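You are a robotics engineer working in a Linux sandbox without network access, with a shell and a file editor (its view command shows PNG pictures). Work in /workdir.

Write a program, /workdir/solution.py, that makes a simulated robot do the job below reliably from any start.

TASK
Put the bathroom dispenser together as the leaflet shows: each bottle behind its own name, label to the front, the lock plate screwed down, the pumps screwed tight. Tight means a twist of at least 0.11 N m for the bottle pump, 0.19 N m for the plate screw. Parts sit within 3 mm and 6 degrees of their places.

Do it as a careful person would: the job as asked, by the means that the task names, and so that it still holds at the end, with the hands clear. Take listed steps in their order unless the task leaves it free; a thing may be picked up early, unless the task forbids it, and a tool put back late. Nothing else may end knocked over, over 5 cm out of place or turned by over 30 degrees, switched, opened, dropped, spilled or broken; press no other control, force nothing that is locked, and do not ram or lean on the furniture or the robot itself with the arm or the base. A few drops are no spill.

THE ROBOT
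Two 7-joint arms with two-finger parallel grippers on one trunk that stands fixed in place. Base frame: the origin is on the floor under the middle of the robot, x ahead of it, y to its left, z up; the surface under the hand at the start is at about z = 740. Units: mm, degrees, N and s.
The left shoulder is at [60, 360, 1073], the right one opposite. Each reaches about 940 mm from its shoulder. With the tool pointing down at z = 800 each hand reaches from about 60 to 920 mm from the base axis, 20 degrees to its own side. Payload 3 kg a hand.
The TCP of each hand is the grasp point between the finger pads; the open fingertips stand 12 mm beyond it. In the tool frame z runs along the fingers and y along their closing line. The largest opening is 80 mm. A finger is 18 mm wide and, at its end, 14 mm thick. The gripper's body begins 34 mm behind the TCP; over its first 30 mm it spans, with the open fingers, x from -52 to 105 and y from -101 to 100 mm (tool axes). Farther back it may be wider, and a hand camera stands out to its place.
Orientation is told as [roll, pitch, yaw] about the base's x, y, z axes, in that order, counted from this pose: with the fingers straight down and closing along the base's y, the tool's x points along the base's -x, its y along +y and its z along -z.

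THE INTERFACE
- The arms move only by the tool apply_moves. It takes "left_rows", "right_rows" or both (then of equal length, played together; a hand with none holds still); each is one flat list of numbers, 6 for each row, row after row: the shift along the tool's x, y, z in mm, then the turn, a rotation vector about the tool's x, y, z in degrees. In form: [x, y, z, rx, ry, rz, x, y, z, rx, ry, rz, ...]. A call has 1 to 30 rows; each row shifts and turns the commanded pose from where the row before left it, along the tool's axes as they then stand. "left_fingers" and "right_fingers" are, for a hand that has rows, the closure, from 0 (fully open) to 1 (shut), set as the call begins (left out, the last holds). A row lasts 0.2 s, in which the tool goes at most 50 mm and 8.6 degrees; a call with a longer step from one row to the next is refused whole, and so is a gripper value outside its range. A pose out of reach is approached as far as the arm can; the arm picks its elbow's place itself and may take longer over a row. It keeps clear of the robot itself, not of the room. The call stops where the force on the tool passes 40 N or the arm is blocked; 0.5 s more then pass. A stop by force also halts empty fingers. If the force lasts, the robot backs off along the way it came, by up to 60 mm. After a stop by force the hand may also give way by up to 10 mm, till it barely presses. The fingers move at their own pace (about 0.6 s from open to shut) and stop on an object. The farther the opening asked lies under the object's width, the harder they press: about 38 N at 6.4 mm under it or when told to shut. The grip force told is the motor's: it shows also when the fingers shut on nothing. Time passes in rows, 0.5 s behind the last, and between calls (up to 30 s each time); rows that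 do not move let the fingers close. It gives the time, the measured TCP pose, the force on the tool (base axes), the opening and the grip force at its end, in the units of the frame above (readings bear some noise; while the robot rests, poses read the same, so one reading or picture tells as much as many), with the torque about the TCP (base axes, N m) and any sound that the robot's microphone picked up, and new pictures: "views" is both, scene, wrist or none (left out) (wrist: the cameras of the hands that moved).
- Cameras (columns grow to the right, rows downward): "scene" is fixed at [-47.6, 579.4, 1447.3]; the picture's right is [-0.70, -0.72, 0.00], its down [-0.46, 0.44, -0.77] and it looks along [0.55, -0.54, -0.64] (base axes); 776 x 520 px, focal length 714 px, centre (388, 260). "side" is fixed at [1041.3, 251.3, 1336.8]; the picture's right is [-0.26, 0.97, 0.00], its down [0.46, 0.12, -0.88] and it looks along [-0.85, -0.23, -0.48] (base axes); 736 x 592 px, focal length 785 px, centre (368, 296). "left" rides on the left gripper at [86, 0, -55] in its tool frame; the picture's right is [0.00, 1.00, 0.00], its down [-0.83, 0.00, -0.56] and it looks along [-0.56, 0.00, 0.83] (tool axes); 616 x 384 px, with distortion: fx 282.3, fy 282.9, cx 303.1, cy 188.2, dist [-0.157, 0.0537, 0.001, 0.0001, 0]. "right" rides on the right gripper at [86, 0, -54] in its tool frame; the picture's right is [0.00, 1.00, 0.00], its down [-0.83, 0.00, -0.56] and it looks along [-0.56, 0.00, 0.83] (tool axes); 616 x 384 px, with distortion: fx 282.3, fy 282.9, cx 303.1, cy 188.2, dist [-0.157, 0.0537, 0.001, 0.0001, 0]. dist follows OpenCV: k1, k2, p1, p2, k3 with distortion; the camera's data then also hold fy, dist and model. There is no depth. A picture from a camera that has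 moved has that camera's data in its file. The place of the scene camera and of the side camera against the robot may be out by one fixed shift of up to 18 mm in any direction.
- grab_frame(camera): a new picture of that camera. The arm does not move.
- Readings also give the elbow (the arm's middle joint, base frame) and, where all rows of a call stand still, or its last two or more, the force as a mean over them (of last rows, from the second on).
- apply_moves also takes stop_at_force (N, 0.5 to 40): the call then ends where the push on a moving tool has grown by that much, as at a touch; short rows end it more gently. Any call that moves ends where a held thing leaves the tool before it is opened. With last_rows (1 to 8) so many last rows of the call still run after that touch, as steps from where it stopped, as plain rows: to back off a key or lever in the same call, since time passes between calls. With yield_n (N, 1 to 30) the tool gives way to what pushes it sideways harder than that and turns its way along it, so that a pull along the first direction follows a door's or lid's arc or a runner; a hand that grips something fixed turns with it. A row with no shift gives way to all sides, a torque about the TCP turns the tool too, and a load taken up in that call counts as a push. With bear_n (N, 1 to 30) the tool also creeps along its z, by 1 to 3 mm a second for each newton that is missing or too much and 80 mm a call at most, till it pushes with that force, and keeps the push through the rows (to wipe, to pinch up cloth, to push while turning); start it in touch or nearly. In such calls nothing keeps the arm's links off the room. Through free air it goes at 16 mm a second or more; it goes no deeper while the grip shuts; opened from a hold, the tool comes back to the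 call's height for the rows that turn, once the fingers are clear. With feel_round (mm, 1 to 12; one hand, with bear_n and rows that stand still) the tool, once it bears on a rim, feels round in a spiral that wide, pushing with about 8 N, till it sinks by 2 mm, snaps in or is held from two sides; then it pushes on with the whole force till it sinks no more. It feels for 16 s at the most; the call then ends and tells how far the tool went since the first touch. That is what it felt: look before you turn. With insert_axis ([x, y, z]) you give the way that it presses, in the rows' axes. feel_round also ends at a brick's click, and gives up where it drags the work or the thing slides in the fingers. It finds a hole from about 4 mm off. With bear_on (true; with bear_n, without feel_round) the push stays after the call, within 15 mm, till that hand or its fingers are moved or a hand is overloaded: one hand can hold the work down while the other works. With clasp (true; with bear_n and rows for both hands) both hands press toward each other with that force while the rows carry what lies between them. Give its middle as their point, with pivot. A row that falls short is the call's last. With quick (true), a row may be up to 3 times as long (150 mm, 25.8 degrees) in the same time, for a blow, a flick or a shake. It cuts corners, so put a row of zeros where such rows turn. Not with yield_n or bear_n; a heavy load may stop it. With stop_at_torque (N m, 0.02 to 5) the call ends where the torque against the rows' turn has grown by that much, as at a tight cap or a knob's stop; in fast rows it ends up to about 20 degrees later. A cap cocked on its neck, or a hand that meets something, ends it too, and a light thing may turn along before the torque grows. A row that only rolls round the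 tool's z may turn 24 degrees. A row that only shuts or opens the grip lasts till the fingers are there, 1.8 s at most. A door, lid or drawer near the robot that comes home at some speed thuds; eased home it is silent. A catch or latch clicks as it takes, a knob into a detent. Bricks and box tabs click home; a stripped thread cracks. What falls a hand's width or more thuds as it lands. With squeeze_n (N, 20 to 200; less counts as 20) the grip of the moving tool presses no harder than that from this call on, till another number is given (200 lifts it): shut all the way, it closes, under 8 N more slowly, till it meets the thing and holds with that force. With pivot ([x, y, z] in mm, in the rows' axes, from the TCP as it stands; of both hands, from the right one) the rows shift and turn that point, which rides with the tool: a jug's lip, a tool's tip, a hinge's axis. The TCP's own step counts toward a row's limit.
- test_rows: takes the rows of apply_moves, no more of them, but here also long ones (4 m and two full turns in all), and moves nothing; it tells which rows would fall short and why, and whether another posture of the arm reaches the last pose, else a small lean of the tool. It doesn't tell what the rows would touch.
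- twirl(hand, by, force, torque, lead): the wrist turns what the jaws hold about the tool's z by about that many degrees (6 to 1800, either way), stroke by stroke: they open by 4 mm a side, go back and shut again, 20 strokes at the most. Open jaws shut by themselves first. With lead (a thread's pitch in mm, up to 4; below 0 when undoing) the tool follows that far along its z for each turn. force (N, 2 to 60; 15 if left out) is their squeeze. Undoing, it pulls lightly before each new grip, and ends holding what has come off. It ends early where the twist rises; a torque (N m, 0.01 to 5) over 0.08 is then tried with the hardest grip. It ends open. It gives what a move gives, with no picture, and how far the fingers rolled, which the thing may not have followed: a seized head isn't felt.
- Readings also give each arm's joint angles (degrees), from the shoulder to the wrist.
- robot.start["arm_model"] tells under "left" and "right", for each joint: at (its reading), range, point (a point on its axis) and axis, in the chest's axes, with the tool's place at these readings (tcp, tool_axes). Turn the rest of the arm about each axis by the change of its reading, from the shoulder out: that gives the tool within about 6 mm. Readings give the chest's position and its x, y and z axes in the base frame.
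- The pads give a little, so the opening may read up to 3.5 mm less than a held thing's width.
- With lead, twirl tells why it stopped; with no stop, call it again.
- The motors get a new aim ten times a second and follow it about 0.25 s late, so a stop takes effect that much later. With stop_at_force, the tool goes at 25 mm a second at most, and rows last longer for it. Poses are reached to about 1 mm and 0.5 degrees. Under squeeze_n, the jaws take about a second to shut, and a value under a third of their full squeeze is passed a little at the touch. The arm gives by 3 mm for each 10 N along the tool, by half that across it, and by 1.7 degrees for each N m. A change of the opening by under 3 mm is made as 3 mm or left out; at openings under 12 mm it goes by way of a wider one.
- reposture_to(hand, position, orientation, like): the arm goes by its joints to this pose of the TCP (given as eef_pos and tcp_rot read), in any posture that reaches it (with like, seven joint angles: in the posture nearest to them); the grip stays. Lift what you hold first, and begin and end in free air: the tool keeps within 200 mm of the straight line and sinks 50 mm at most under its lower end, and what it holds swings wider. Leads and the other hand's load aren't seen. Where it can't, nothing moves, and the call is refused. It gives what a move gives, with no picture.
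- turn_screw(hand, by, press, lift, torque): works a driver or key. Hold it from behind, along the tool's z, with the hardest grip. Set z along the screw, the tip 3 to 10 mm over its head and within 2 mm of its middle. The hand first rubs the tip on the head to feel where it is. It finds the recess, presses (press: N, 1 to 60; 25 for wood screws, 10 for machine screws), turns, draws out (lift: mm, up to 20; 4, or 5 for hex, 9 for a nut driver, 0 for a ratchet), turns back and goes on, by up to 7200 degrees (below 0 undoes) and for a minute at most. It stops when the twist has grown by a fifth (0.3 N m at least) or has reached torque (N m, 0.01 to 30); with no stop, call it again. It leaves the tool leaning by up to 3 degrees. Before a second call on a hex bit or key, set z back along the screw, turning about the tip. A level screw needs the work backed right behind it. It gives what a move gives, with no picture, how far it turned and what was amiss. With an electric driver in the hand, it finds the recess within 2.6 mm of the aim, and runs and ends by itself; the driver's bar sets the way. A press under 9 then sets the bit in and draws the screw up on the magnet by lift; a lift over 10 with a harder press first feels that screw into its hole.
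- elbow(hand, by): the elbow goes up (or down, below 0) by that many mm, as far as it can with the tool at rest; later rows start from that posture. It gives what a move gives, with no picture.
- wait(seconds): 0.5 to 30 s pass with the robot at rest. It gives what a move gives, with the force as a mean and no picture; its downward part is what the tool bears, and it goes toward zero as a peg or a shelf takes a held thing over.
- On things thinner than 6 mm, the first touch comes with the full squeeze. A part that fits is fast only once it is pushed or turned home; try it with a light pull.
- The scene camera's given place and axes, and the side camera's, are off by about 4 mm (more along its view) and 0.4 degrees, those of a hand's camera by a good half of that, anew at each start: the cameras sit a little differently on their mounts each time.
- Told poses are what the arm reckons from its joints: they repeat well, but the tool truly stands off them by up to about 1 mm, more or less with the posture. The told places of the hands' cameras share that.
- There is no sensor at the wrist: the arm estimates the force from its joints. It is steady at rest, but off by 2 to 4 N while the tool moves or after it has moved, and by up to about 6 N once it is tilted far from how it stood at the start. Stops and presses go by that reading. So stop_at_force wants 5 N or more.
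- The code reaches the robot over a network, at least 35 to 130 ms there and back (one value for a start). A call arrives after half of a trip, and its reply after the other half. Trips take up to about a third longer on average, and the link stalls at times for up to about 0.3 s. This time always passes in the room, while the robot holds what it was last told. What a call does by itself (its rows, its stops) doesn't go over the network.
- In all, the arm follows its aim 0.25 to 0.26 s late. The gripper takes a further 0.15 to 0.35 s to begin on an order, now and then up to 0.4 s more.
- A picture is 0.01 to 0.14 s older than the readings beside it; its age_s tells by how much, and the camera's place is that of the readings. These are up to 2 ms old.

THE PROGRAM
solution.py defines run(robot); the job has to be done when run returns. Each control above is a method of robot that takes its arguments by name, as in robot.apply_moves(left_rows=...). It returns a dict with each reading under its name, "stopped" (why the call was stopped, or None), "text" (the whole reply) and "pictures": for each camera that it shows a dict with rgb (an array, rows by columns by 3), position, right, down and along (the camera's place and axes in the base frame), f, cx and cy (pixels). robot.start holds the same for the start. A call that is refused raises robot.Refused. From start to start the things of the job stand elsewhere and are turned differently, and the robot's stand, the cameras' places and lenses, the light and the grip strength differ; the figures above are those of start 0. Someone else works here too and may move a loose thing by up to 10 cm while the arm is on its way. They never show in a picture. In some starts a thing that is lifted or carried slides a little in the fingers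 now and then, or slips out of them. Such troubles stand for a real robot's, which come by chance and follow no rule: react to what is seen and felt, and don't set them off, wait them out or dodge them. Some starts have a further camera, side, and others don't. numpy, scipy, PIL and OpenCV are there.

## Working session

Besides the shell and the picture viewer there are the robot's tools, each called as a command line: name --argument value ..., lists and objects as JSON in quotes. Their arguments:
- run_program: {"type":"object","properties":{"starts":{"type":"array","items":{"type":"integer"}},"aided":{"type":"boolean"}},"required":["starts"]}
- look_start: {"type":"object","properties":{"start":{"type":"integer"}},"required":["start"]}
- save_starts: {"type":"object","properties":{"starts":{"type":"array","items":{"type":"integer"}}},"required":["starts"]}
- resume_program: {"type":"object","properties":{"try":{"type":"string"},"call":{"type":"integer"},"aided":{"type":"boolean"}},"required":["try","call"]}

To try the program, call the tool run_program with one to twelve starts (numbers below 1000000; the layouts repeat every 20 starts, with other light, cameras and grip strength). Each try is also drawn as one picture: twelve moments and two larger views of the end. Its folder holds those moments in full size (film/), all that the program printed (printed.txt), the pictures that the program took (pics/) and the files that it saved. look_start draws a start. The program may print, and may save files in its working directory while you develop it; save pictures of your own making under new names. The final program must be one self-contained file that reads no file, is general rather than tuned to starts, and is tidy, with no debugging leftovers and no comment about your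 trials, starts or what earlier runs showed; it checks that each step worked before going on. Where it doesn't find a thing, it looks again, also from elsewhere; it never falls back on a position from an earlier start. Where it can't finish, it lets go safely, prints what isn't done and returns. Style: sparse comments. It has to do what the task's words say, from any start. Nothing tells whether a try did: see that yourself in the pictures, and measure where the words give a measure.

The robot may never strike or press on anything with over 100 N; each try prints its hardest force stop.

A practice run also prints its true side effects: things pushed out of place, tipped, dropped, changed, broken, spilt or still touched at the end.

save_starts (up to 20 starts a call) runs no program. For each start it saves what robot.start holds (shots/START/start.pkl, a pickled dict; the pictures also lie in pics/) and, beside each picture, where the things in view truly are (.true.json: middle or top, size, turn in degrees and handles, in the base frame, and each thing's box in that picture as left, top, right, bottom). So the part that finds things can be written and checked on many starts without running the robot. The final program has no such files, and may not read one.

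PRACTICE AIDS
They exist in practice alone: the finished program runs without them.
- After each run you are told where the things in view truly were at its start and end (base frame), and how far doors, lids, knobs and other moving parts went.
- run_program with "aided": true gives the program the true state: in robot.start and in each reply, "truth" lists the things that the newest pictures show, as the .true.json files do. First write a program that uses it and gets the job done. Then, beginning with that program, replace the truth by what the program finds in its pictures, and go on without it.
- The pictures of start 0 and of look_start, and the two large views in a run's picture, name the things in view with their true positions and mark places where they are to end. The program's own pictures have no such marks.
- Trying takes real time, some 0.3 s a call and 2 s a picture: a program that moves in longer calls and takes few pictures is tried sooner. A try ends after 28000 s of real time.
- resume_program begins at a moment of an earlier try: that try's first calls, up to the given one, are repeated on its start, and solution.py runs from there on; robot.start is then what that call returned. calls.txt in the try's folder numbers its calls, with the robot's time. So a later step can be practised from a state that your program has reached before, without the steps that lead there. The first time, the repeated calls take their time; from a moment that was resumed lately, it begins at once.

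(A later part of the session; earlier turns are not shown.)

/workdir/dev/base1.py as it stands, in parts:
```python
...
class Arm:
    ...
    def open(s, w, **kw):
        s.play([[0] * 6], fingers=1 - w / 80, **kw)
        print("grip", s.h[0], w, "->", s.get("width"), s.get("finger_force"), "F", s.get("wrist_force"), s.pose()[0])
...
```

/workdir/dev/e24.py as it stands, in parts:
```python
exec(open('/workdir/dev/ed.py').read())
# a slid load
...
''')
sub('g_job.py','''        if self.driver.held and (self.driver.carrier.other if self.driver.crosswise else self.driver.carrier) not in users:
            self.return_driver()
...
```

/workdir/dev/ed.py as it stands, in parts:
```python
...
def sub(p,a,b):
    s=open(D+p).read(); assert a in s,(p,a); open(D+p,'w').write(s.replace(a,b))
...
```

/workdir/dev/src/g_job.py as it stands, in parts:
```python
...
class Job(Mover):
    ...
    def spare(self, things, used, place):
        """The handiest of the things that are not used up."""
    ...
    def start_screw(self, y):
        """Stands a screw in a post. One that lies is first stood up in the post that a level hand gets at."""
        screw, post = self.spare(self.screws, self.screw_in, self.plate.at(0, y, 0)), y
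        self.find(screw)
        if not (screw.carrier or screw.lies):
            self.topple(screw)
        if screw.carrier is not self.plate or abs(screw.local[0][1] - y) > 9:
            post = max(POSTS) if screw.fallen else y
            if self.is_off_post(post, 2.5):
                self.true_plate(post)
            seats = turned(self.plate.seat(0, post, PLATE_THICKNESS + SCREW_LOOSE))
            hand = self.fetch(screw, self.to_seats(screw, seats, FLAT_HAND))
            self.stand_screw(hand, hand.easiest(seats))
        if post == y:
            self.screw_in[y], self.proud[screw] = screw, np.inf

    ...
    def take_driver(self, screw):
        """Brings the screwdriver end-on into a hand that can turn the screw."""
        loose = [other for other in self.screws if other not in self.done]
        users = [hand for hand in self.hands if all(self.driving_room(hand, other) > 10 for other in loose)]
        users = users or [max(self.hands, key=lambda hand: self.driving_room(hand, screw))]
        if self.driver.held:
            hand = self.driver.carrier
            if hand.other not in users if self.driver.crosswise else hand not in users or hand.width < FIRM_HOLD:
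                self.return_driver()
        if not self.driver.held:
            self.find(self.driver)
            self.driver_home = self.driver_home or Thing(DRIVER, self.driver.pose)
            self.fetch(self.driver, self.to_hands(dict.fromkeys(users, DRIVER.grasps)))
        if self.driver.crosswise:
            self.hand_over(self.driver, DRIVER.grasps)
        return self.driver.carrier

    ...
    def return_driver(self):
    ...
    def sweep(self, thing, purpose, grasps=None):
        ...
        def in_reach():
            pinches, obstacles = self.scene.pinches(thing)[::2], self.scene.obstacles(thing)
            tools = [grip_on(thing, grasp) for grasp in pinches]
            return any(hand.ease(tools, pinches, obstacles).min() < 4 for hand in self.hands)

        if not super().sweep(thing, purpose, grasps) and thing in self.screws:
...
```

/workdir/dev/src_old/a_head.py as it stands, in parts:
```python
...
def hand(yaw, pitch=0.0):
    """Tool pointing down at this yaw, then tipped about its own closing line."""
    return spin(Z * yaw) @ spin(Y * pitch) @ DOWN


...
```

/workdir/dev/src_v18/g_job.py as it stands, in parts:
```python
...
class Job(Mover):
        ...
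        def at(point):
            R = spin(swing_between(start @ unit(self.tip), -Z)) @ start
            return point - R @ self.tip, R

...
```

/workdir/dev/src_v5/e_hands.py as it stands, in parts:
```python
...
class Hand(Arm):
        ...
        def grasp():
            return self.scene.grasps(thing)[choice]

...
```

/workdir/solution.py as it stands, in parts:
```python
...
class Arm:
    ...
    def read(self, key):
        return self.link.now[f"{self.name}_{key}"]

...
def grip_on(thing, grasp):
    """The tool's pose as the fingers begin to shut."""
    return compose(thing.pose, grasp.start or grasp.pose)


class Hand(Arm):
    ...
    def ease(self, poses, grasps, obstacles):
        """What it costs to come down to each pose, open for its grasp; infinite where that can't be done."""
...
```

```bash
cd /workdir/runs/080_start148; grep -v " view \|settle\|>>" log.txt | cut -c1-170 | grep -n "#\|PRINT\|area\|lens\|sink\|plan\|shut\|stub\|local" | sed -n 1,230p
```

```text
1: 675 # calibrate right call 3
5: 688 lens [-1.9 -0.  -0.3 -0.2  0.4  0. ] 750.7145010167424
6: 688 # calibrate left call 9
11: 714 lens [ 1.1  4.5 -1.  -0.1  0.   0.1] 750.5887402009316
12: 714 # find holder call 17
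15: 716 # start_screw  call 19
16: 716 # find screw call 19
17: 737 # spot screw   call 26
18: 737   area screw      m0.90 v8,9,10 [ 530.  -214.9  755.8] yaw -101 tilt 78 | err  -0.5  -0.2   1.1 tyaw 83 tilt 78
19: 737   area screw      m0.45 v8,9,10 [ 471.5 -343.4  771.8] yaw -72 tilt 78 | err -62.9 -128.9  17.1 tyaw 83 tilt 78
20: 746   area screw      m0.85 v11 [ 530.  -214.4  755.8] yaw -101 tilt 78 | err  -0.5   0.3   1.1 tyaw 83 tilt 78
21: 746 # fetch screw  call 28
22: 746   plan screw None 0.0s
23: 746 # gather screw  call 28
24: 746 # sweep screw   call 28
25: 746 # take_driver screw call 28
26: 746 # find screwdriver call 28
28: 764 # fetch screwdriver  call 30
29: 764   plan screwdriver ('0.87', 'left', 'yaw -90 z92 lean20 open50') 0.1s
30: 769 # pick screwdriver  call 31
33: 782   sink -> False l [ 377.4 -100.5  766. ] [0.1, 22.7, -90.2] F [0.2, 2.4, -0.4] Tz 0.31 w 50.0
34: 784   shut w 26.5
37: 785 # hand_over screwdriver  call 42
40: 802   sink -> False r [430.2  -7.9 962.3] [39.5, 0.4, 0.4] F [-0.6, 0.0, 0.3] Tz 0.17 w 55.9
42: 807   sink -> False r [431.6  32.7 913.1] [40.1, 1.4, 1.0] F [0.8, 0.7, -1.4] Tz 0.24 w 55.9
43: 808   shut w 29.1
48: 827 # rake right screw  call 58
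49: 837   sink -> False r [ 547.7 -214.4  945.3] [-0.4, -0.7, 62.4] F [0.3, 1.3, -1.5] Tz 0.06 w 29.1
50: 844   sink -> True r [ 546.7 -213.8  931.7] [-0.2, -0.4, 62.1] F [0.4, 0.5, -0.1] Tz 0.03 w 29.1
51: 848   sink -> False r [ 484.3 -189.3  932.1] [-0.4, -0.5, 62.4] F [0.7, 0.8, -1.1] Tz -0.11 w 29.1
52: 852 # find screw call 69
53: 861 # spot screw   call 76
54: 890 # spot screw   call 83
55: 890   area screw      m0.34 v21,22,23 [ 508.1 -187.4  766.6] yaw 0 tilt 0 | err  -3.9   0.6   5.6 tyaw 122 tilt 78
56: 890   area screw      m0.72 v21,22,23 [ 503.5 -184.3  755.8] yaw 148 tilt 78 | err  -1.8  -0.5   1.1 tyaw 122 tilt 78
57: 906   area screw      m0.92 v24 [ 503.4 -186.   755.8] yaw 158 tilt 78 | err  -1.3  -1.0   1.1 tyaw 122 tilt 78
58: 906 # rake right screw  call 86
59: 922   sink -> False r [ 516.1 -203.3  946. ] [-0.5, -0.8, 62.0] F [0.4, 2.0, -0.3] Tz 0.03 w 29.1
60: 929   sink -> True r [ 516.5 -202.8  931.7] [-0.1, -0.3, 62.0] F [0.1, 1.0, -0.4] Tz -0.02 w 29.1
61: 933   sink -> False r [ 490.3 -141.9  932.7] [-0.5, -0.7, 62.4] F [1.6, 0.5, -1.7] Tz -0.01 w 29.1
62: 936 # find screw call 98
63: 947 # spot screw   call 105
64: 970 # spot screw   call 112
65: 970   area screw      m0.52 v28,29,30 [ 513.6 -174.9  766.6] yaw 0 tilt 0 | err  -1.4   3.1   5.6 tyaw -127 tilt 78
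66: 970   area screw      m0.77 v28,29,30 [ 512.7 -170.1  755.8] yaw 97 tilt 78 | err  -1.3   0.2   1.1 tyaw -127 tilt 78
67: 970   area screw      m0.34 v28,29,30 [ 473.6 -356.2  771.8] yaw -74 tilt 78 | err -43.6 -170.7  17.1 tyaw -127 tilt 78
68: 986   area screw      m0.87 v31 [ 511.7 -171.6  755.8] yaw 97 tilt 78 | err  -2.3  -1.3   1.1 tyaw -127 tilt 78
69: 986 # rake right screw  call 115
70:1003   sink -> False r [ 517.7 -214.6  943.2] [2.7, -6.6, 62.2] F [0.5, -0.2, -1.6] Tz 0.05 w 28.7
71:1010   sink -> True r [ 518.3 -214.5  930.6] [3.0, -6.8, 61.8] F [-0.7, 1.4, -0.5] Tz 0.08 w 28.7
72:1014   sink -> False r [ 493.3 -153.2  931.5] [2.9, -6.8, 62.3] F [0.4, 0.8, -2.0] Tz 0.04 w 28.7
73:1017 # find screw call 127
74:1027 # spot screw   call 134
75:1057 # spot screw   call 141
76:1057   area screw      m0.64 v35,36,37 [ 489.8 -116.3  755.8] yaw 86 tilt 78 | err   0.3  -0.1   1.1 tyaw 87 tilt 78
77:1057   area screw      m0.32 v35,36,37 [ 473.7 -354.   771.8] yaw -69 tilt 78 | err -92.1 -174.7 -104.9 tyaw -42 tilt 0
78:1057   area screw      m0.63 v35,36,37 [ 490.1 -116.2  755.8] yaw 82 tilt 78 | err   0.0   0.0   1.1 tyaw 87 tilt 78
79:1057   area screw      m0.43 v35,36,37 [ 471.7 -349.6  771.8] yaw -73 tilt 78 | err -19.6 -218.1  17.1 tyaw 87 tilt 78
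80:1057   area screw      m0.30 v35,36,37 [ 470.3 -342.9  771.8] yaw 101 tilt 78 | err -91.2 -178.6 -104.9 tyaw -42 tilt 0
81:1073   area screw      m0.92 v38 [ 488.8 -116.8  755.8] yaw 86 tilt 78 | err  -0.7  -0.6   1.1 tyaw 87 tilt 78
82:1073 # return_driver call 144
83:1073 # hand_over screwdriver  call 144
85:1092   sink -> False l [473.6 140.9 915.9] [2.4, 54.3, 93.6] F [0.8, 1.1, 0.8] Tz -0.23 w 49.8
87:1096   sink -> False l [473.4  95.6 882.5] [2.8, 53.8, 93.9] F [1.9, 1.4, 1.4] Tz -0.04 w 49.8
88:1098   shut w 26.5
90:1105 # find screwdriver call 157
91:1105 # fetch screwdriver  call 157
92:1105 # set_down left  call 157
94:1116   sink -> False l [376.6 -99.  768. ] [-0.1, 23.0, -90.0] F [1.5, 2.0, -0.3] Tz 0.19 w 25.7
95:1118   sink -> True l [375.6 -99.1 764.8] [-0.1, 23.0, -90.0] F [1.5, 2.4, 0.5] Tz 0.17 w 25.7
97:1118 # withdraw  call 161
98:1122 # find screwdriver call 164
100:1125 # pick screw  call 166
101:1133   area screw      m0.78 v42 [ 487.1 -117.8  755.8] yaw 91 tilt 78 | err  -1.7  -1.6   1.1 tyaw 87 tilt 78
102:1135   area screw      m0.23 v43 [ 482.7 -119.2  755.8] yaw 131 tilt 78 | err  -1.2  -1.1   1.1 tyaw 87 tilt 78
103:1135   area screw      m0.23 v43 [ 482.7 -119.2  755.8] yaw 131 tilt 78 | err  -1.2  -1.1   1.1 tyaw 87 tilt 78
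104:1135 PRINT Could not put in the left screw: the screw is not where it was.
105:1147 # find holder call 180
108:1151 # start_screw  call 183
109:1151   plan screw None 0.0s
110:1151 # find screw call 183
111:1159   area screw      m0.93 v45 [ 489.8 -116.3  755.8] yaw 86 tilt 78 | err   0.3  -0.1   1.1 tyaw 87 tilt 78
112:1159 # fetch screw  call 186
113:1159   plan screw None 0.0s
114:1159 # gather screw  call 186
115:1164 # pick screw  call 187
116:1170   area screw      m0.79 v46 [ 487.8 -117.3  755.8] yaw 86 tilt 78 | err  -1.7  -1.1   1.1 tyaw 87 tilt 78
117:1172   area screw      m0.26 v47 [ 487.  -118.5  755.8] yaw 66 tilt 78 | err  -5.2  -1.6   1.1 tyaw 87 tilt 78
118:1172   area screw      m0.26 v47 [ 487.  -118.5  755.8] yaw 66 tilt 78 | err  -5.2  -1.6   1.1 tyaw 87 tilt 78
119:1175   sink -> False l [ 491.9 -123.9  765.9] [0.0, -21.9, 14.8] F [2.3, 1.6, -0.6] Tz -0.05 w 28.1
120:1176   shut w 0.0
121:1178 PRINT Could not put in the left screw: the screw was not gripped well.
122:1190 # find holder call 205
125:1193 # start_screw  call 208
126:1193 # find screw call 208
127:1212 # spot screw   call 215
128:1212   area screw      m0.57 v49,50,51 [ 465.1 -123.7  755.8] yaw 115 tilt 78 | err   0.4   2.2   1.1 tyaw -69 tilt 78
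129:1212   area screw      m0.65 v49,50,51 [ 465.  -124.3  755.8] yaw 116 tilt 78 | err   0.5   1.7   1.1 tyaw -69 tilt 78
130:1212   area screw      m0.57 v49,50,51 [ 465.2 -124.   755.8] yaw 116 tilt 78 | err   0.6   2.0   1.1 tyaw -69 tilt 78
131:1220   area screw      m0.61 v52 [ 464.9 -125.5  755.8] yaw 126 tilt 78 | err   1.5   1.2   1.1 tyaw -69 tilt 78
132:1220   area screw      m0.61 v52 [ 464.9 -125.5  755.8] yaw 126 tilt 78 | err   1.5   1.2   1.1 tyaw -69 tilt 78
133:1220 # fetch screw  call 217
134:1220   plan screw None 0.0s
135:1220 # gather screw  call 217
136:1220 # sweep screw   call 217
137:1220 # take_driver screw call 217
138:1220 # find screwdriver call 217
140:1252 # fetch screwdriver  call 219
141:1252   plan screwdriver ('0.86', 'left', 'yaw -87 z92 lean20 open50') 0.1s
142:1256 # pick screwdriver  call 220
145:1268   sink -> False l [378.3 -98.1 766.3] [0.1, 22.9, -87.0] F [0.9, 2.4, -0.2] Tz 0.09 w 50.0
146:1270   shut w 26.7
149:1271 # hand_over screwdriver  call 230
152:1288   sink -> False r [430.6  -2.8 960. ] [39.3, -0.1, -0.1] F [-0.2, -0.3, -0.9] Tz 0.03 w 55.4
154:1293   sink -> False r [431.5  36.8 911.8] [39.3, -0.1, -0.1] F [0.2, 0.0, -0.4] Tz -0.02 w 55.4
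155:1295   shut w 28.9
160:1314 # rake right screw  call 246
161:1327   sink -> False r [ 487.2 -129.6  943.8] [-0.5, -0.7, 75.1] F [-0.3, 0.4, 0.5] Tz -0.12 w 28.9
162:1333   sink -> True r [ 485.1 -129.8  929.9] [-0.5, -0.6, 75.2] F [0.0, -0.4, 0.6] Tz -0.08 w 28.9
163:1338   sink -> False r [ 419.  -130.7  932. ] [-0.2, -0.3, 75.1] F [0.4, 0.7, -2.0] Tz -0.13 w 28.9
164:1340 # find screw call 257
165:1350 # spot screw   call 264
166:1350   area screw      m0.84 v59,60,61 [ 308.4 -272.5  755.8] yaw -48 tilt 78 | err -152.8 -125.6   1.1 tyaw 156 tilt 78
167:1350   area screw      m0.39 v59,60,61 [ 453.  -123.3  782.6] yaw 0 tilt 0 | err  -3.0  17.7  21.6 tyaw 156 tilt 78
168:1350   area screw      m0.66 v59,60,61 [ 448.3 -127.1  771.8] yaw 167 tilt 78 | err  -0.1  12.1  17.1 tyaw 156 tilt 78
169:1350   area screw      m0.41 v59,60,61 [471.5 -84.9 755.8] yaw -91 tilt 78 | err  15.6  63.9   1.1 tyaw 156 tilt 78
170:1350   area screw      m0.66 v59,60,61 [ 448.1 -127.3  771.8] yaw 167 tilt 78 | err  -0.3  12.0  17.1 tyaw 156 tilt 78
171:1350   area screw      m0.42 v59,60,61 [471.6 -84.9 755.8] yaw -91 tilt 78 | err  15.8  63.9   1.1 tyaw 156 tilt 78
172:1350   area screw      m0.52 v59,60,61 [ 449.  -124.2  771.8] yaw 159 tilt 78 | err   0.3  13.9  17.1 tyaw 156 tilt 78
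173:1370 # spot screw   call 270
177:1401 # spot screw   call 278
178:1401   area screw      m0.33 v65,66,67 [ 473.9 -358.6  771.8] yaw -74 tilt 78 | err  15.8 -210.1  17.1 tyaw 156 tilt 78
179:1401   area screw      m0.33 v65,66,67 [ 473.4 -359.9  771.8] yaw -79 tilt 78 | err  15.9 -211.2  17.1 tyaw 156 tilt 78
180:1401   area screw      m0.36 v65,66,67 [ 474.1 -363.6  771.8] yaw 106 tilt 78 | err  20.3 -230.1  17.1 tyaw 156 tilt 78
181:1426 # spot screw   call 285
184:1426   area screw      m0.40 v68,69,70 [580.   23.5 882.8] yaw -40 tilt 78 | err  11.0 200.5   6.1 tyaw -42 tilt 0
185:1426 PRINT Could not put in the left screw: the screw was not found.
187:1438 # find_load call 292
189:1438 # find holder call 293
191:1443 # return_driver call 296
192:1443 # hand_over screwdriver  call 296
194:1461   sink -> False l [431.8 138.4 883. ] [2.5, 70.0, 92.4] F [2.0, 0.1, 1.2] Tz -0.23 w 49.6
196:1465   sink -> False l [431.4  82.6 863.3] [1.4, 69.8, 91.4] F [2.1, 1.9, 1.6] Tz -0.13 w 49.6
197:1466   shut w 26.5
199:1474 # find screwdriver call 309
200:1474 # fetch screwdriver  call 309
201:1474 # set_down left  call 309
203:1481 PRINT Could not take stock: the left arm was stopped: out of reach.
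214:1502 # find_load call 325
216:1503 # find holder call 326
219:1510 # start_screw  call 329
220:1510 # find screw call 329
221:1521 # spot screw   call 335
222:1521   area screw      m0.37 v77,78,79 [ 439.5 -264.3  755.8] yaw 0 tilt 78 | err -24.4 -123.3   1.1 tyaw 156 tilt 78
223:1521   area screw      m0.36 v77,78,79 [ 439.1 -264.5  755.8] yaw 1 tilt 78 | err -24.7 -123.6   1.1 tyaw 156 tilt 78
224:1521   area screw      m0.37 v77,78,79 [ 439.1 -264.3  755.8] yaw 0 tilt 78 | err -24.7 -123.3   1.1 tyaw 156 tilt 78
225:1540 # spot screw   call 341
228:1540   area screw      m0.40 v80,81,82 [505.9 112.4 755.8] yaw 92 tilt 78 | err  50.2 245.5   1.1 tyaw 156 tilt 78
229:1561 # spot screw   call 347
230:1561   area screw      m0.42 v83,84,85 [ 441.2 -260.7  755.8] yaw -155 tilt 78 | err  -7.7 -116.4   1.1 tyaw 156 tilt 78
231:1561   area screw      m0.41 v83,84,85 [ 474.2 -361.1  771.8] yaw 105 tilt 78 | err  20.2 -227.6  17.1 tyaw 156 tilt 78
232:1561   area screw      m0.46 v83,84,85 [ 421.7 -265.3  755.8] yaw -170 tilt 78 | err -26.6 -122.9   1.1 tyaw 156 tilt 78
233:1561   area screw      m0.41 v83,84,85 [ 474.3 -361.7  771.8] yaw 106 tilt 78 | err  20.4 -228.2  17.1 tyaw 156 tilt 78
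234:1561   area screw      m0.46 v83,84,85 [ 421.6 -265.3  755.8] yaw -170 tilt 78 | err -26.7 -122.9   1.1 tyaw 156 tilt 78
235:1561   area screw      m0.41 v83,84,85 [ 474.3 -361.7  771.8] yaw 106 tilt 78 | err  20.4 -228.2  17.1 tyaw 156 tilt 78
236:1568   area screw      m0.25 v86 [ 420.9 -267.4  755.8] yaw -135 tilt 78 | err -29.6 -120.9   1.1 tyaw 156 tilt 78
237:1568   area screw      m0.25 v86 [ 420.9 -267.4  755.8] yaw -135 tilt 78 | err -29.6 -120.9   1.1 tyaw 156 tilt 78
238:1572   area screw      m0.57 v87 [ 429.  -269.9  755.8] yaw -145 tilt 78 | err -20.6 -124.4   1.1 tyaw 156 tilt 78
239:1572   area screw      m0.57 v87 [ 429.  -269.9  755.8] yaw -145 tilt 78 | err -20.6 -124.4   1.1 tyaw 156 tilt 78
240:1572 # fetch screw  call 351
241:1572   plan screw None 0.0s
242:1572 # gather screw  call 351
243:1572 # sweep screw   call 351
244:1572 # take_driver screw call 351
245:1572 # hand_over screwdriver  call 351
247:1603   sink -> False r [473.9 -16.2 957.1] [54.2, -0.4, -0.5] F [0.2, 0.1, -1.2] Tz 0.2 w 55.9
250:1607   sink -> False r [474.6  32.4 922.7] [54.2, -0.4, -0.4] F [0.1, -0.2, -1.2] Tz 0.18 w 55.9
251:1609   shut w 29.2
255:1622 # rake right screw  call 366
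256:1633   sink -> False r [ 460.5 -282.   942.3] [5.8, 4.1, 59.0] F [1.0, 1.2, -1.0] Tz -0.02 w 29.2
257:1639   sink -> True r [ 461.3 -281.2  929. ] [6.3, 3.9, 59.0] F [-0.2, -0.4, 0.6] Tz 0.01 w 29.2
258:1643   sink -> False r [ 436.4 -220.2  930.4] [5.8, 4.1, 59.0] F [0.2, 0.8, -1.7] Tz 0.05 w 29.2
259:1646 # find screw call 377
260:1660 # spot screw   call 383
261:1660   area screw      m0.41 v91,92,93 [ 462.4 -277.9  782.6] yaw 0 tilt 0 | err   6.4 -136.9  21.6 tyaw 156 tilt 78
262:1678 # spot screw   call 389
263:1678   area screw      m0.72 v94,95,96 [ 445.2 -138.1  771.8] yaw 164 tilt 78 | err  -3.2   0.7  17.1 tyaw 156 tilt 78
264:1678   area screw      m0.71 v94,95,96 [ 445.4 -138.4  771.8] yaw 164 tilt 78 | err  -3.0   0.4  17.1 tyaw 156 tilt 78
265:1690   area screw      m0.48 v97 [ 448.7 -128.4  771.8] yaw 154 tilt 78 | err  -0.2   9.2  17.1 tyaw 156 tilt 78
266:1690   area screw      m0.48 v97 [ 448.7 -128.4  771.8] yaw 154 tilt 78 | err  -0.2   9.2  17.1 tyaw 156 tilt 78
267:1690 # return_driver call 392
268:1690 # hand_over screwdriver  call 392
270:1709   sink -> False l [476.1 136.6 919.5] [-1.3, 54.9, 88.5] F [2.4, 1.6, 1.0] Tz -0.06 w 49.6
272:1713   sink -> False l [475.7  89.4 887.1] [-0.9, 54.4, 88.9] F [1.7, 2.7, 1.8] Tz -0.09 w 49.6
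273:1715   shut w 26.0
275:1723 # find screwdriver call 405
276:1723 # fetch screwdriver  call 405
277:1723 # set_down left  call 405
279:1735   sink -> False l [378.5 -97.7 771.2] [0.0, 22.6, -87.2] F [1.8, 2.5, 0.5] Tz 0.07 w 25.8
280:1736   sink -> True l [378.4 -98.4 767.9] [0.1, 22.7, -87.2] F [1.8, 3.0, 0.5] Tz 0.11 w 25.8
282:1736 # withdraw  call 409
283:1740 # find screwdriver call 412
285:1742 # pick screw  call 414
286:1751   area screw      m0.55 v101 [ 443.2 -137.1  771.8] yaw 164 tilt 78 | err  -5.2   1.7  17.1 tyaw 156 tilt 78
287:1751   area screw      m0.55 v101 [ 443.2 -137.1  771.8] yaw 164 tilt 78 | err  -5.2   1.7  17.1 tyaw 156 tilt 78
288:1753   area screw      m0.33 v102 [ 435.2 -135.1  771.8] yaw 164 tilt 78 | err -13.2   3.7  17.1 tyaw 156 tilt 78
289:1753   area screw      m0.33 v102 [ 435.2 -135.1  771.8] yaw 164 tilt 78 | err -13.2   3.7  17.1 tyaw 156 tilt 78
290:1753 PRINT Could not put in the left screw: the screw is not where it was.
291:1753 PRINT screw in [-122.0]
292:1753 # take_driver screw call 419
293:1753 # find screwdriver call 419
295:1756 # fetch screwdriver  call 421
296:1756   plan screwdriver ('0.82', 'right', 'yaw 91 z92 lean-20 open50') 0.1s
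297:1762 # pick screwdriver  call 423
300:1775   sink -> False r [381.8 -98.7 766.4] [-0.1, 17.2, 91.0] F [1.1, 1.4, -0.1] Tz -0.19 w 50.0
301:1777   shut w 26.5
304:1778 # hand_over screwdriver  call 435
308:1793   sink -> True l [468.1 139.  953.2] [-50.2, 0.2, -25.5] F [2.7, 1.6, 1.7] Tz -0.1 w 55.9
309:1793 PRINT stub test the fingers met something on their way to the screwdriver Traceback (most recent call last):
```

```bash
cd /workdir/dev; python - <<'EOF'
exec(open('/workdir/dev/ed.py').read())
sub('g_job.py','''            tools = [grip_on(thing, grasp) for grasp in pinches]
            return any(hand.ease(tools, pinches, obstacles).min() < 4 for hand in self.hands)
''','''            tools, costs = [grip_on(thing, grasp) for grasp in pinches], [grasp.cost for grasp in pinches]
            return any(min(hand.ease(tools, pinches, obstacles) + costs) < 2.5 for hand in self.hands)
''')
sub('g_job.py','''        screw, post = self.spare(self.screws, self.screw_in, self.plate.at(0, y, 0)), y
''','''        if self.driver.held:
            self.return_driver()
        screw, post = self.spare(self.screws, self.screw_in, self.plate.at(0, y, 0)), y
''')
EOF
cd /workdir; dev/mk.sh; python dev/unused.py; awk 'length>130' solution.py | head; (timeout 100 python dev/mock.py 9 > /tmp/m4.txt 2>&1 &) ; (cd dev; timeout 100 python t_corner.py 8,54,-157,80 > /tmp/c1.txt 2>&1); sleep 14; cat /tmp/m4.txt /tmp/c1.txt; cp solution.py dev/final_v2.py; diff dev/final_v1.py solution.py | head -150
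```

```text
2901 solution.py
unused var search score
unused arg anything hand
unused arg anything grasp
undefined set()
src:234: UserWarning: Gimbal lock detected. Setting third angle to zero since it is not possible to uniquely determine all angles.
L9 (528, -100) 40s lotion:r0.4 shampo:l0.9 lock p:l0.5 shower:l0.4 lock p:r2.2 screw:r3.4 screw:r7.7 screwd:l1.1 pump:r0.0 pump:r0.1 pump:r0.0
     lay_plate: right load hits shampoo bottle -2; lay_plate: right load hits shower gel bottle -2; lay_plate: right load hits lotion bottle -2; lay_plate: right hand hits shower gel bottle -0; start_screw: right load hits stands -0; hand_over: hands near 13; set_pump: right load hits stands -6
src:234: UserWarning: Gimbal lock detected. Setting third angle to zero since it is not possible to uniquely determine all angles.
8,54,-157,80 ok [ 85. 122.] sw- raker[-61.  25.] z[-0. -0. -1.] raker[ 0. 66.] z[-0. -0. -1.] raker[-25.  61.] z[-0. -0. -1.] raker[-0. 66.] z[-0. -0. -1.] raker[ 0. 66.] z[-0. -0. -1.] raker[ 0. 66.] z[-0. -0. -1.] raker[-0. 66.] z[-0. -0. -1.] raker[-0. 66.] z[-0. -0. -1.] ga 45s  
392a393
> DANGLING = vec(3, 1, 3, 4, 4, 0.3)
1537c1538,1539
<         best = 0, 0, (p + likeliest * down, R)
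---
>         best, height = (0, 0, (p + likeliest * down, R)), thing.middle[2]
>         play = DANGLING if slid and thing.model is DRIVER else SLID
1542c1544
<                 match = fit(thing, views, self.scene.resting(), SLID, self.pose[1], reaches)
---
>                 match = fit(thing, views, self.scene.resting(), play, self.pose[1], reaches)
1543a1546
>                 match -= ramp(thing.middle[2] - height, 15, 100)
2157,2162c2160,2162
<     def sweep(self, thing, purpose, grasps=None):
<         """Pushes a hemmed-in thing along the board to where there is more room."""
<         if thing is self.plate and self.haul(thing):
<             return
<         scene, obstacles, shut = self.scene, self.scene.obstacles(thing), Grasp(None, 0, 0)
<         tall = obstacles.cloud[obstacles.cloud[:, 2] > scene.floor + 45]
---
>     def slides(self, thing, obstacles):
>         """The ways in which a thing can be slid along, each with the gap that it has at the end."""
>         scene, lengthwise = self.scene, unit(at_height(thing.R[:, 2] + 1e-6, 0))
2164,2165d2163
<         lengthwise = unit(at_height(thing.R[:, 2] + 1e-6, 0))
<         options = []
2173,2174c2171,2181
<                     stuck = not self.plan(thing, purpose, (thing.p + length * ahead, thing.R), grasps)
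<                     options.append((length / 60 - room_at(end.middle, tall, 120) / 20 - gap / 10 + 7 * stuck, length * ahead))
---
>                     yield length * ahead, gap
> 
>     def sweep(self, thing, purpose, grasps=None):
>         """Pushes a hemmed-in thing along the board to where there is more room. Returns whether that could be done."""
>         if thing is self.plate and self.haul(thing):
>             return True
>         obstacles, shut, options = self.scene.obstacles(thing), Grasp(None, 0, 0), []
>         tall = obstacles.cloud[obstacles.cloud[:, 2] > self.scene.floor + 45]
>         for way, gap in self.slides(thing, obstacles):
>             stuck = not self.plan(thing, purpose, (thing.p + way, thing.R), grasps)
>             options.append((norm(way) / 60 - room_at(thing.middle + way, tall, 120) / 20 - gap / 10 + 7 * stuck, way))
2186a2194
>         return bool(best[1])
2292a2301
> FIRM_HOLD = 26.0
2429a2439,2440
>         if self.driver.held:
>             self.return_driver()
2574,2575c2585,2588
<         if self.driver.held and (self.driver.carrier.other if self.driver.crosswise else self.driver.carrier) not in users:
<             self.return_driver()
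---
>         if self.driver.held:
>             hand = self.driver.carrier
>             if hand.other not in users if self.driver.crosswise else hand not in users or hand.width < FIRM_HOLD:
>                 self.return_driver()
2627a2641,2688
>     def bit_at(self, point, R, lean=(0, 0, 0)):
>         """The tool's pose, near this orientation, that has the screwdriver's tip straight down at a point or leaning so."""
>         R = spin(lean) @ spin(swing_between(R @ unit(self.tip), -Z)) @ R
>         return point - R @ self.tip, R
> 
>     def rake(self, hand, screw, R):
>         """Draws a lying screw by its neck toward the open board with the screwdriver's bit."""
>         obstacles, goal = self.scene.obstacles(screw), self.open_spot(170)
>         neck = at_height(screw.at(0, 0, -SCREW_HEAD - 2), screw.corners[:, 2].min() + 1)
>         ways = sorted((way for way, _ in self.slides(screw, obstacles)), key=lambda way: norm(neck + way - goal))
>         for way, back, lean in itertools.product(ways, (16, 11), (0 * Z, *ring(0 * Z, 7, 8), *ring(0 * Z, 13, 8))):
>             points = np.linspace(neck - back * unit(way), neck + min(50, norm(way)) * unit(way), 8)
>             tools = [self.bit_at(point, R, lean) for point in points]
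>             passes = tools + [raised(tools[end], z) for end in (0, -1) for z in range(20, 141, 20)]
>             if all(obstacles.clearance(part.model, part.pose) > 2 for tool in passes for part in hand.parts(tool)):
>                 break
>         else:
>             raise Trouble("not even the screwdriver gets at the screw")
>         hand.other.park()
>         hand.reach(hand.above(tools[0]))
>         hand.sink(raised(tools[0], 14))
>         hand.settle(raised(tools[0], 14), self.tip)
>         if hand.sink(raised(tools[0], -6), 6, 1.5) and hand.pose[0][2] < tools[0][0][2] + 5:
>             level = hand.pose[0][2] + 1 - tools[0][0][2]
>             hand.go(raised(tools[0], level))
>             hand.sink(raised(tools[-1], level), 12)
>         hand.go(hand.above(hand.aim), step=15.0)
>         screw.found = False
>         self.find(screw)
> 
>     def sweep(self, thing, purpose, grasps=None):
>         """A screw that the fingers can't push is raked out."""
>         def in_reach():
>             pinches, obstacles = self.scene.pinches(thing)[::2], self.scene.obstacles(thing)
>             tools, costs = [grip_on(thing, grasp) for grasp in pinches], [grasp.cost for grasp in pinches]
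>             return any(min(hand.ease(tools, pinches, obstacles) + costs) < 2.5 for hand in self.hands)
> 
>         if not super().sweep(thing, purpose, grasps) and thing in self.screws:
>             hand = self.take_driver(thing)
>             R = pointing(hand.yaw_for(thing.p, hand.WRIST_MID))
>             hand.other.park()
>             self.locate_bit(hand, self.bit_at(self.open_spot() + Z * 40, R))
>             for _ in range(8):
>                 self.rake(hand, thing, R)
>                 if in_reach():
>                     break
>             self.return_driver()
> 
2658,2662c2719
< 
<         def at(point):
<             R = spin(swing_between(start @ unit(self.tip), -Z)) @ start
<             return point - R @ self.tip, R
< 
---
>         at = partial(self.bit_at, R=start)
```

```bash
cd /workdir; cmp solution.py dev/final_v2.py && echo same; wc -l solution.py; grep -n "in_reach" -A14 dev/src/g_job.py | head -90
```

```text
same
2901 solution.py
710:        def in_reach():
711-            pinches, obstacles = self.scene.pinches(thing)[::2], self.scene.obstacles(thing)
712-            tools, costs = [grip_on(thing, grasp) for grasp in pinches], [grasp.cost for grasp in pinches]
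713-            return any(min(hand.ease(tools, pinches, obstacles) + costs) < 2.5 for hand in self.hands)
714-
715-        if not super().sweep(thing, purpose, grasps) and thing in self.screws:
716-            hand = self.take_driver(thing)
717-            R = pointing(hand.yaw_for(thing.p, hand.WRIST_MID))
718-            hand.other.park()
719-            self.locate_bit(hand, self.bit_at(self.open_spot() + Z * 40, R))
720-            for _ in range(8):
721-                self.rake(hand, thing, R)
722:                if in_reach():
723-                    break
724-            self.return_driver()
725-
726-    def stroke(self, hand, idle):
727-        """Turns the screwdriver as far as the wrist goes. Returns whether the screw holds against it."""
728-        start, row = hand.pose[1], [0, 0, 0, *6.2 * unit(self.tip)]
729-        for _ in range(3):
730-            rows = int((STROKE - turn_since(start, hand.pose[1], STROKE / 2)) / 6.2)
731-            if rows < 2 or not hand.play([row] * rows, pivot=self.tip, bear_n=9, stop_at_torque=0.35):
732-                break
733-            twists = [0]
734-            while len(twists) < 6:
735-                twists.append(hand.nudge(self.tip, bear_n=9) - idle)
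736-                if np.mean(twists[-2:]) > SCREW_TWIST:
```

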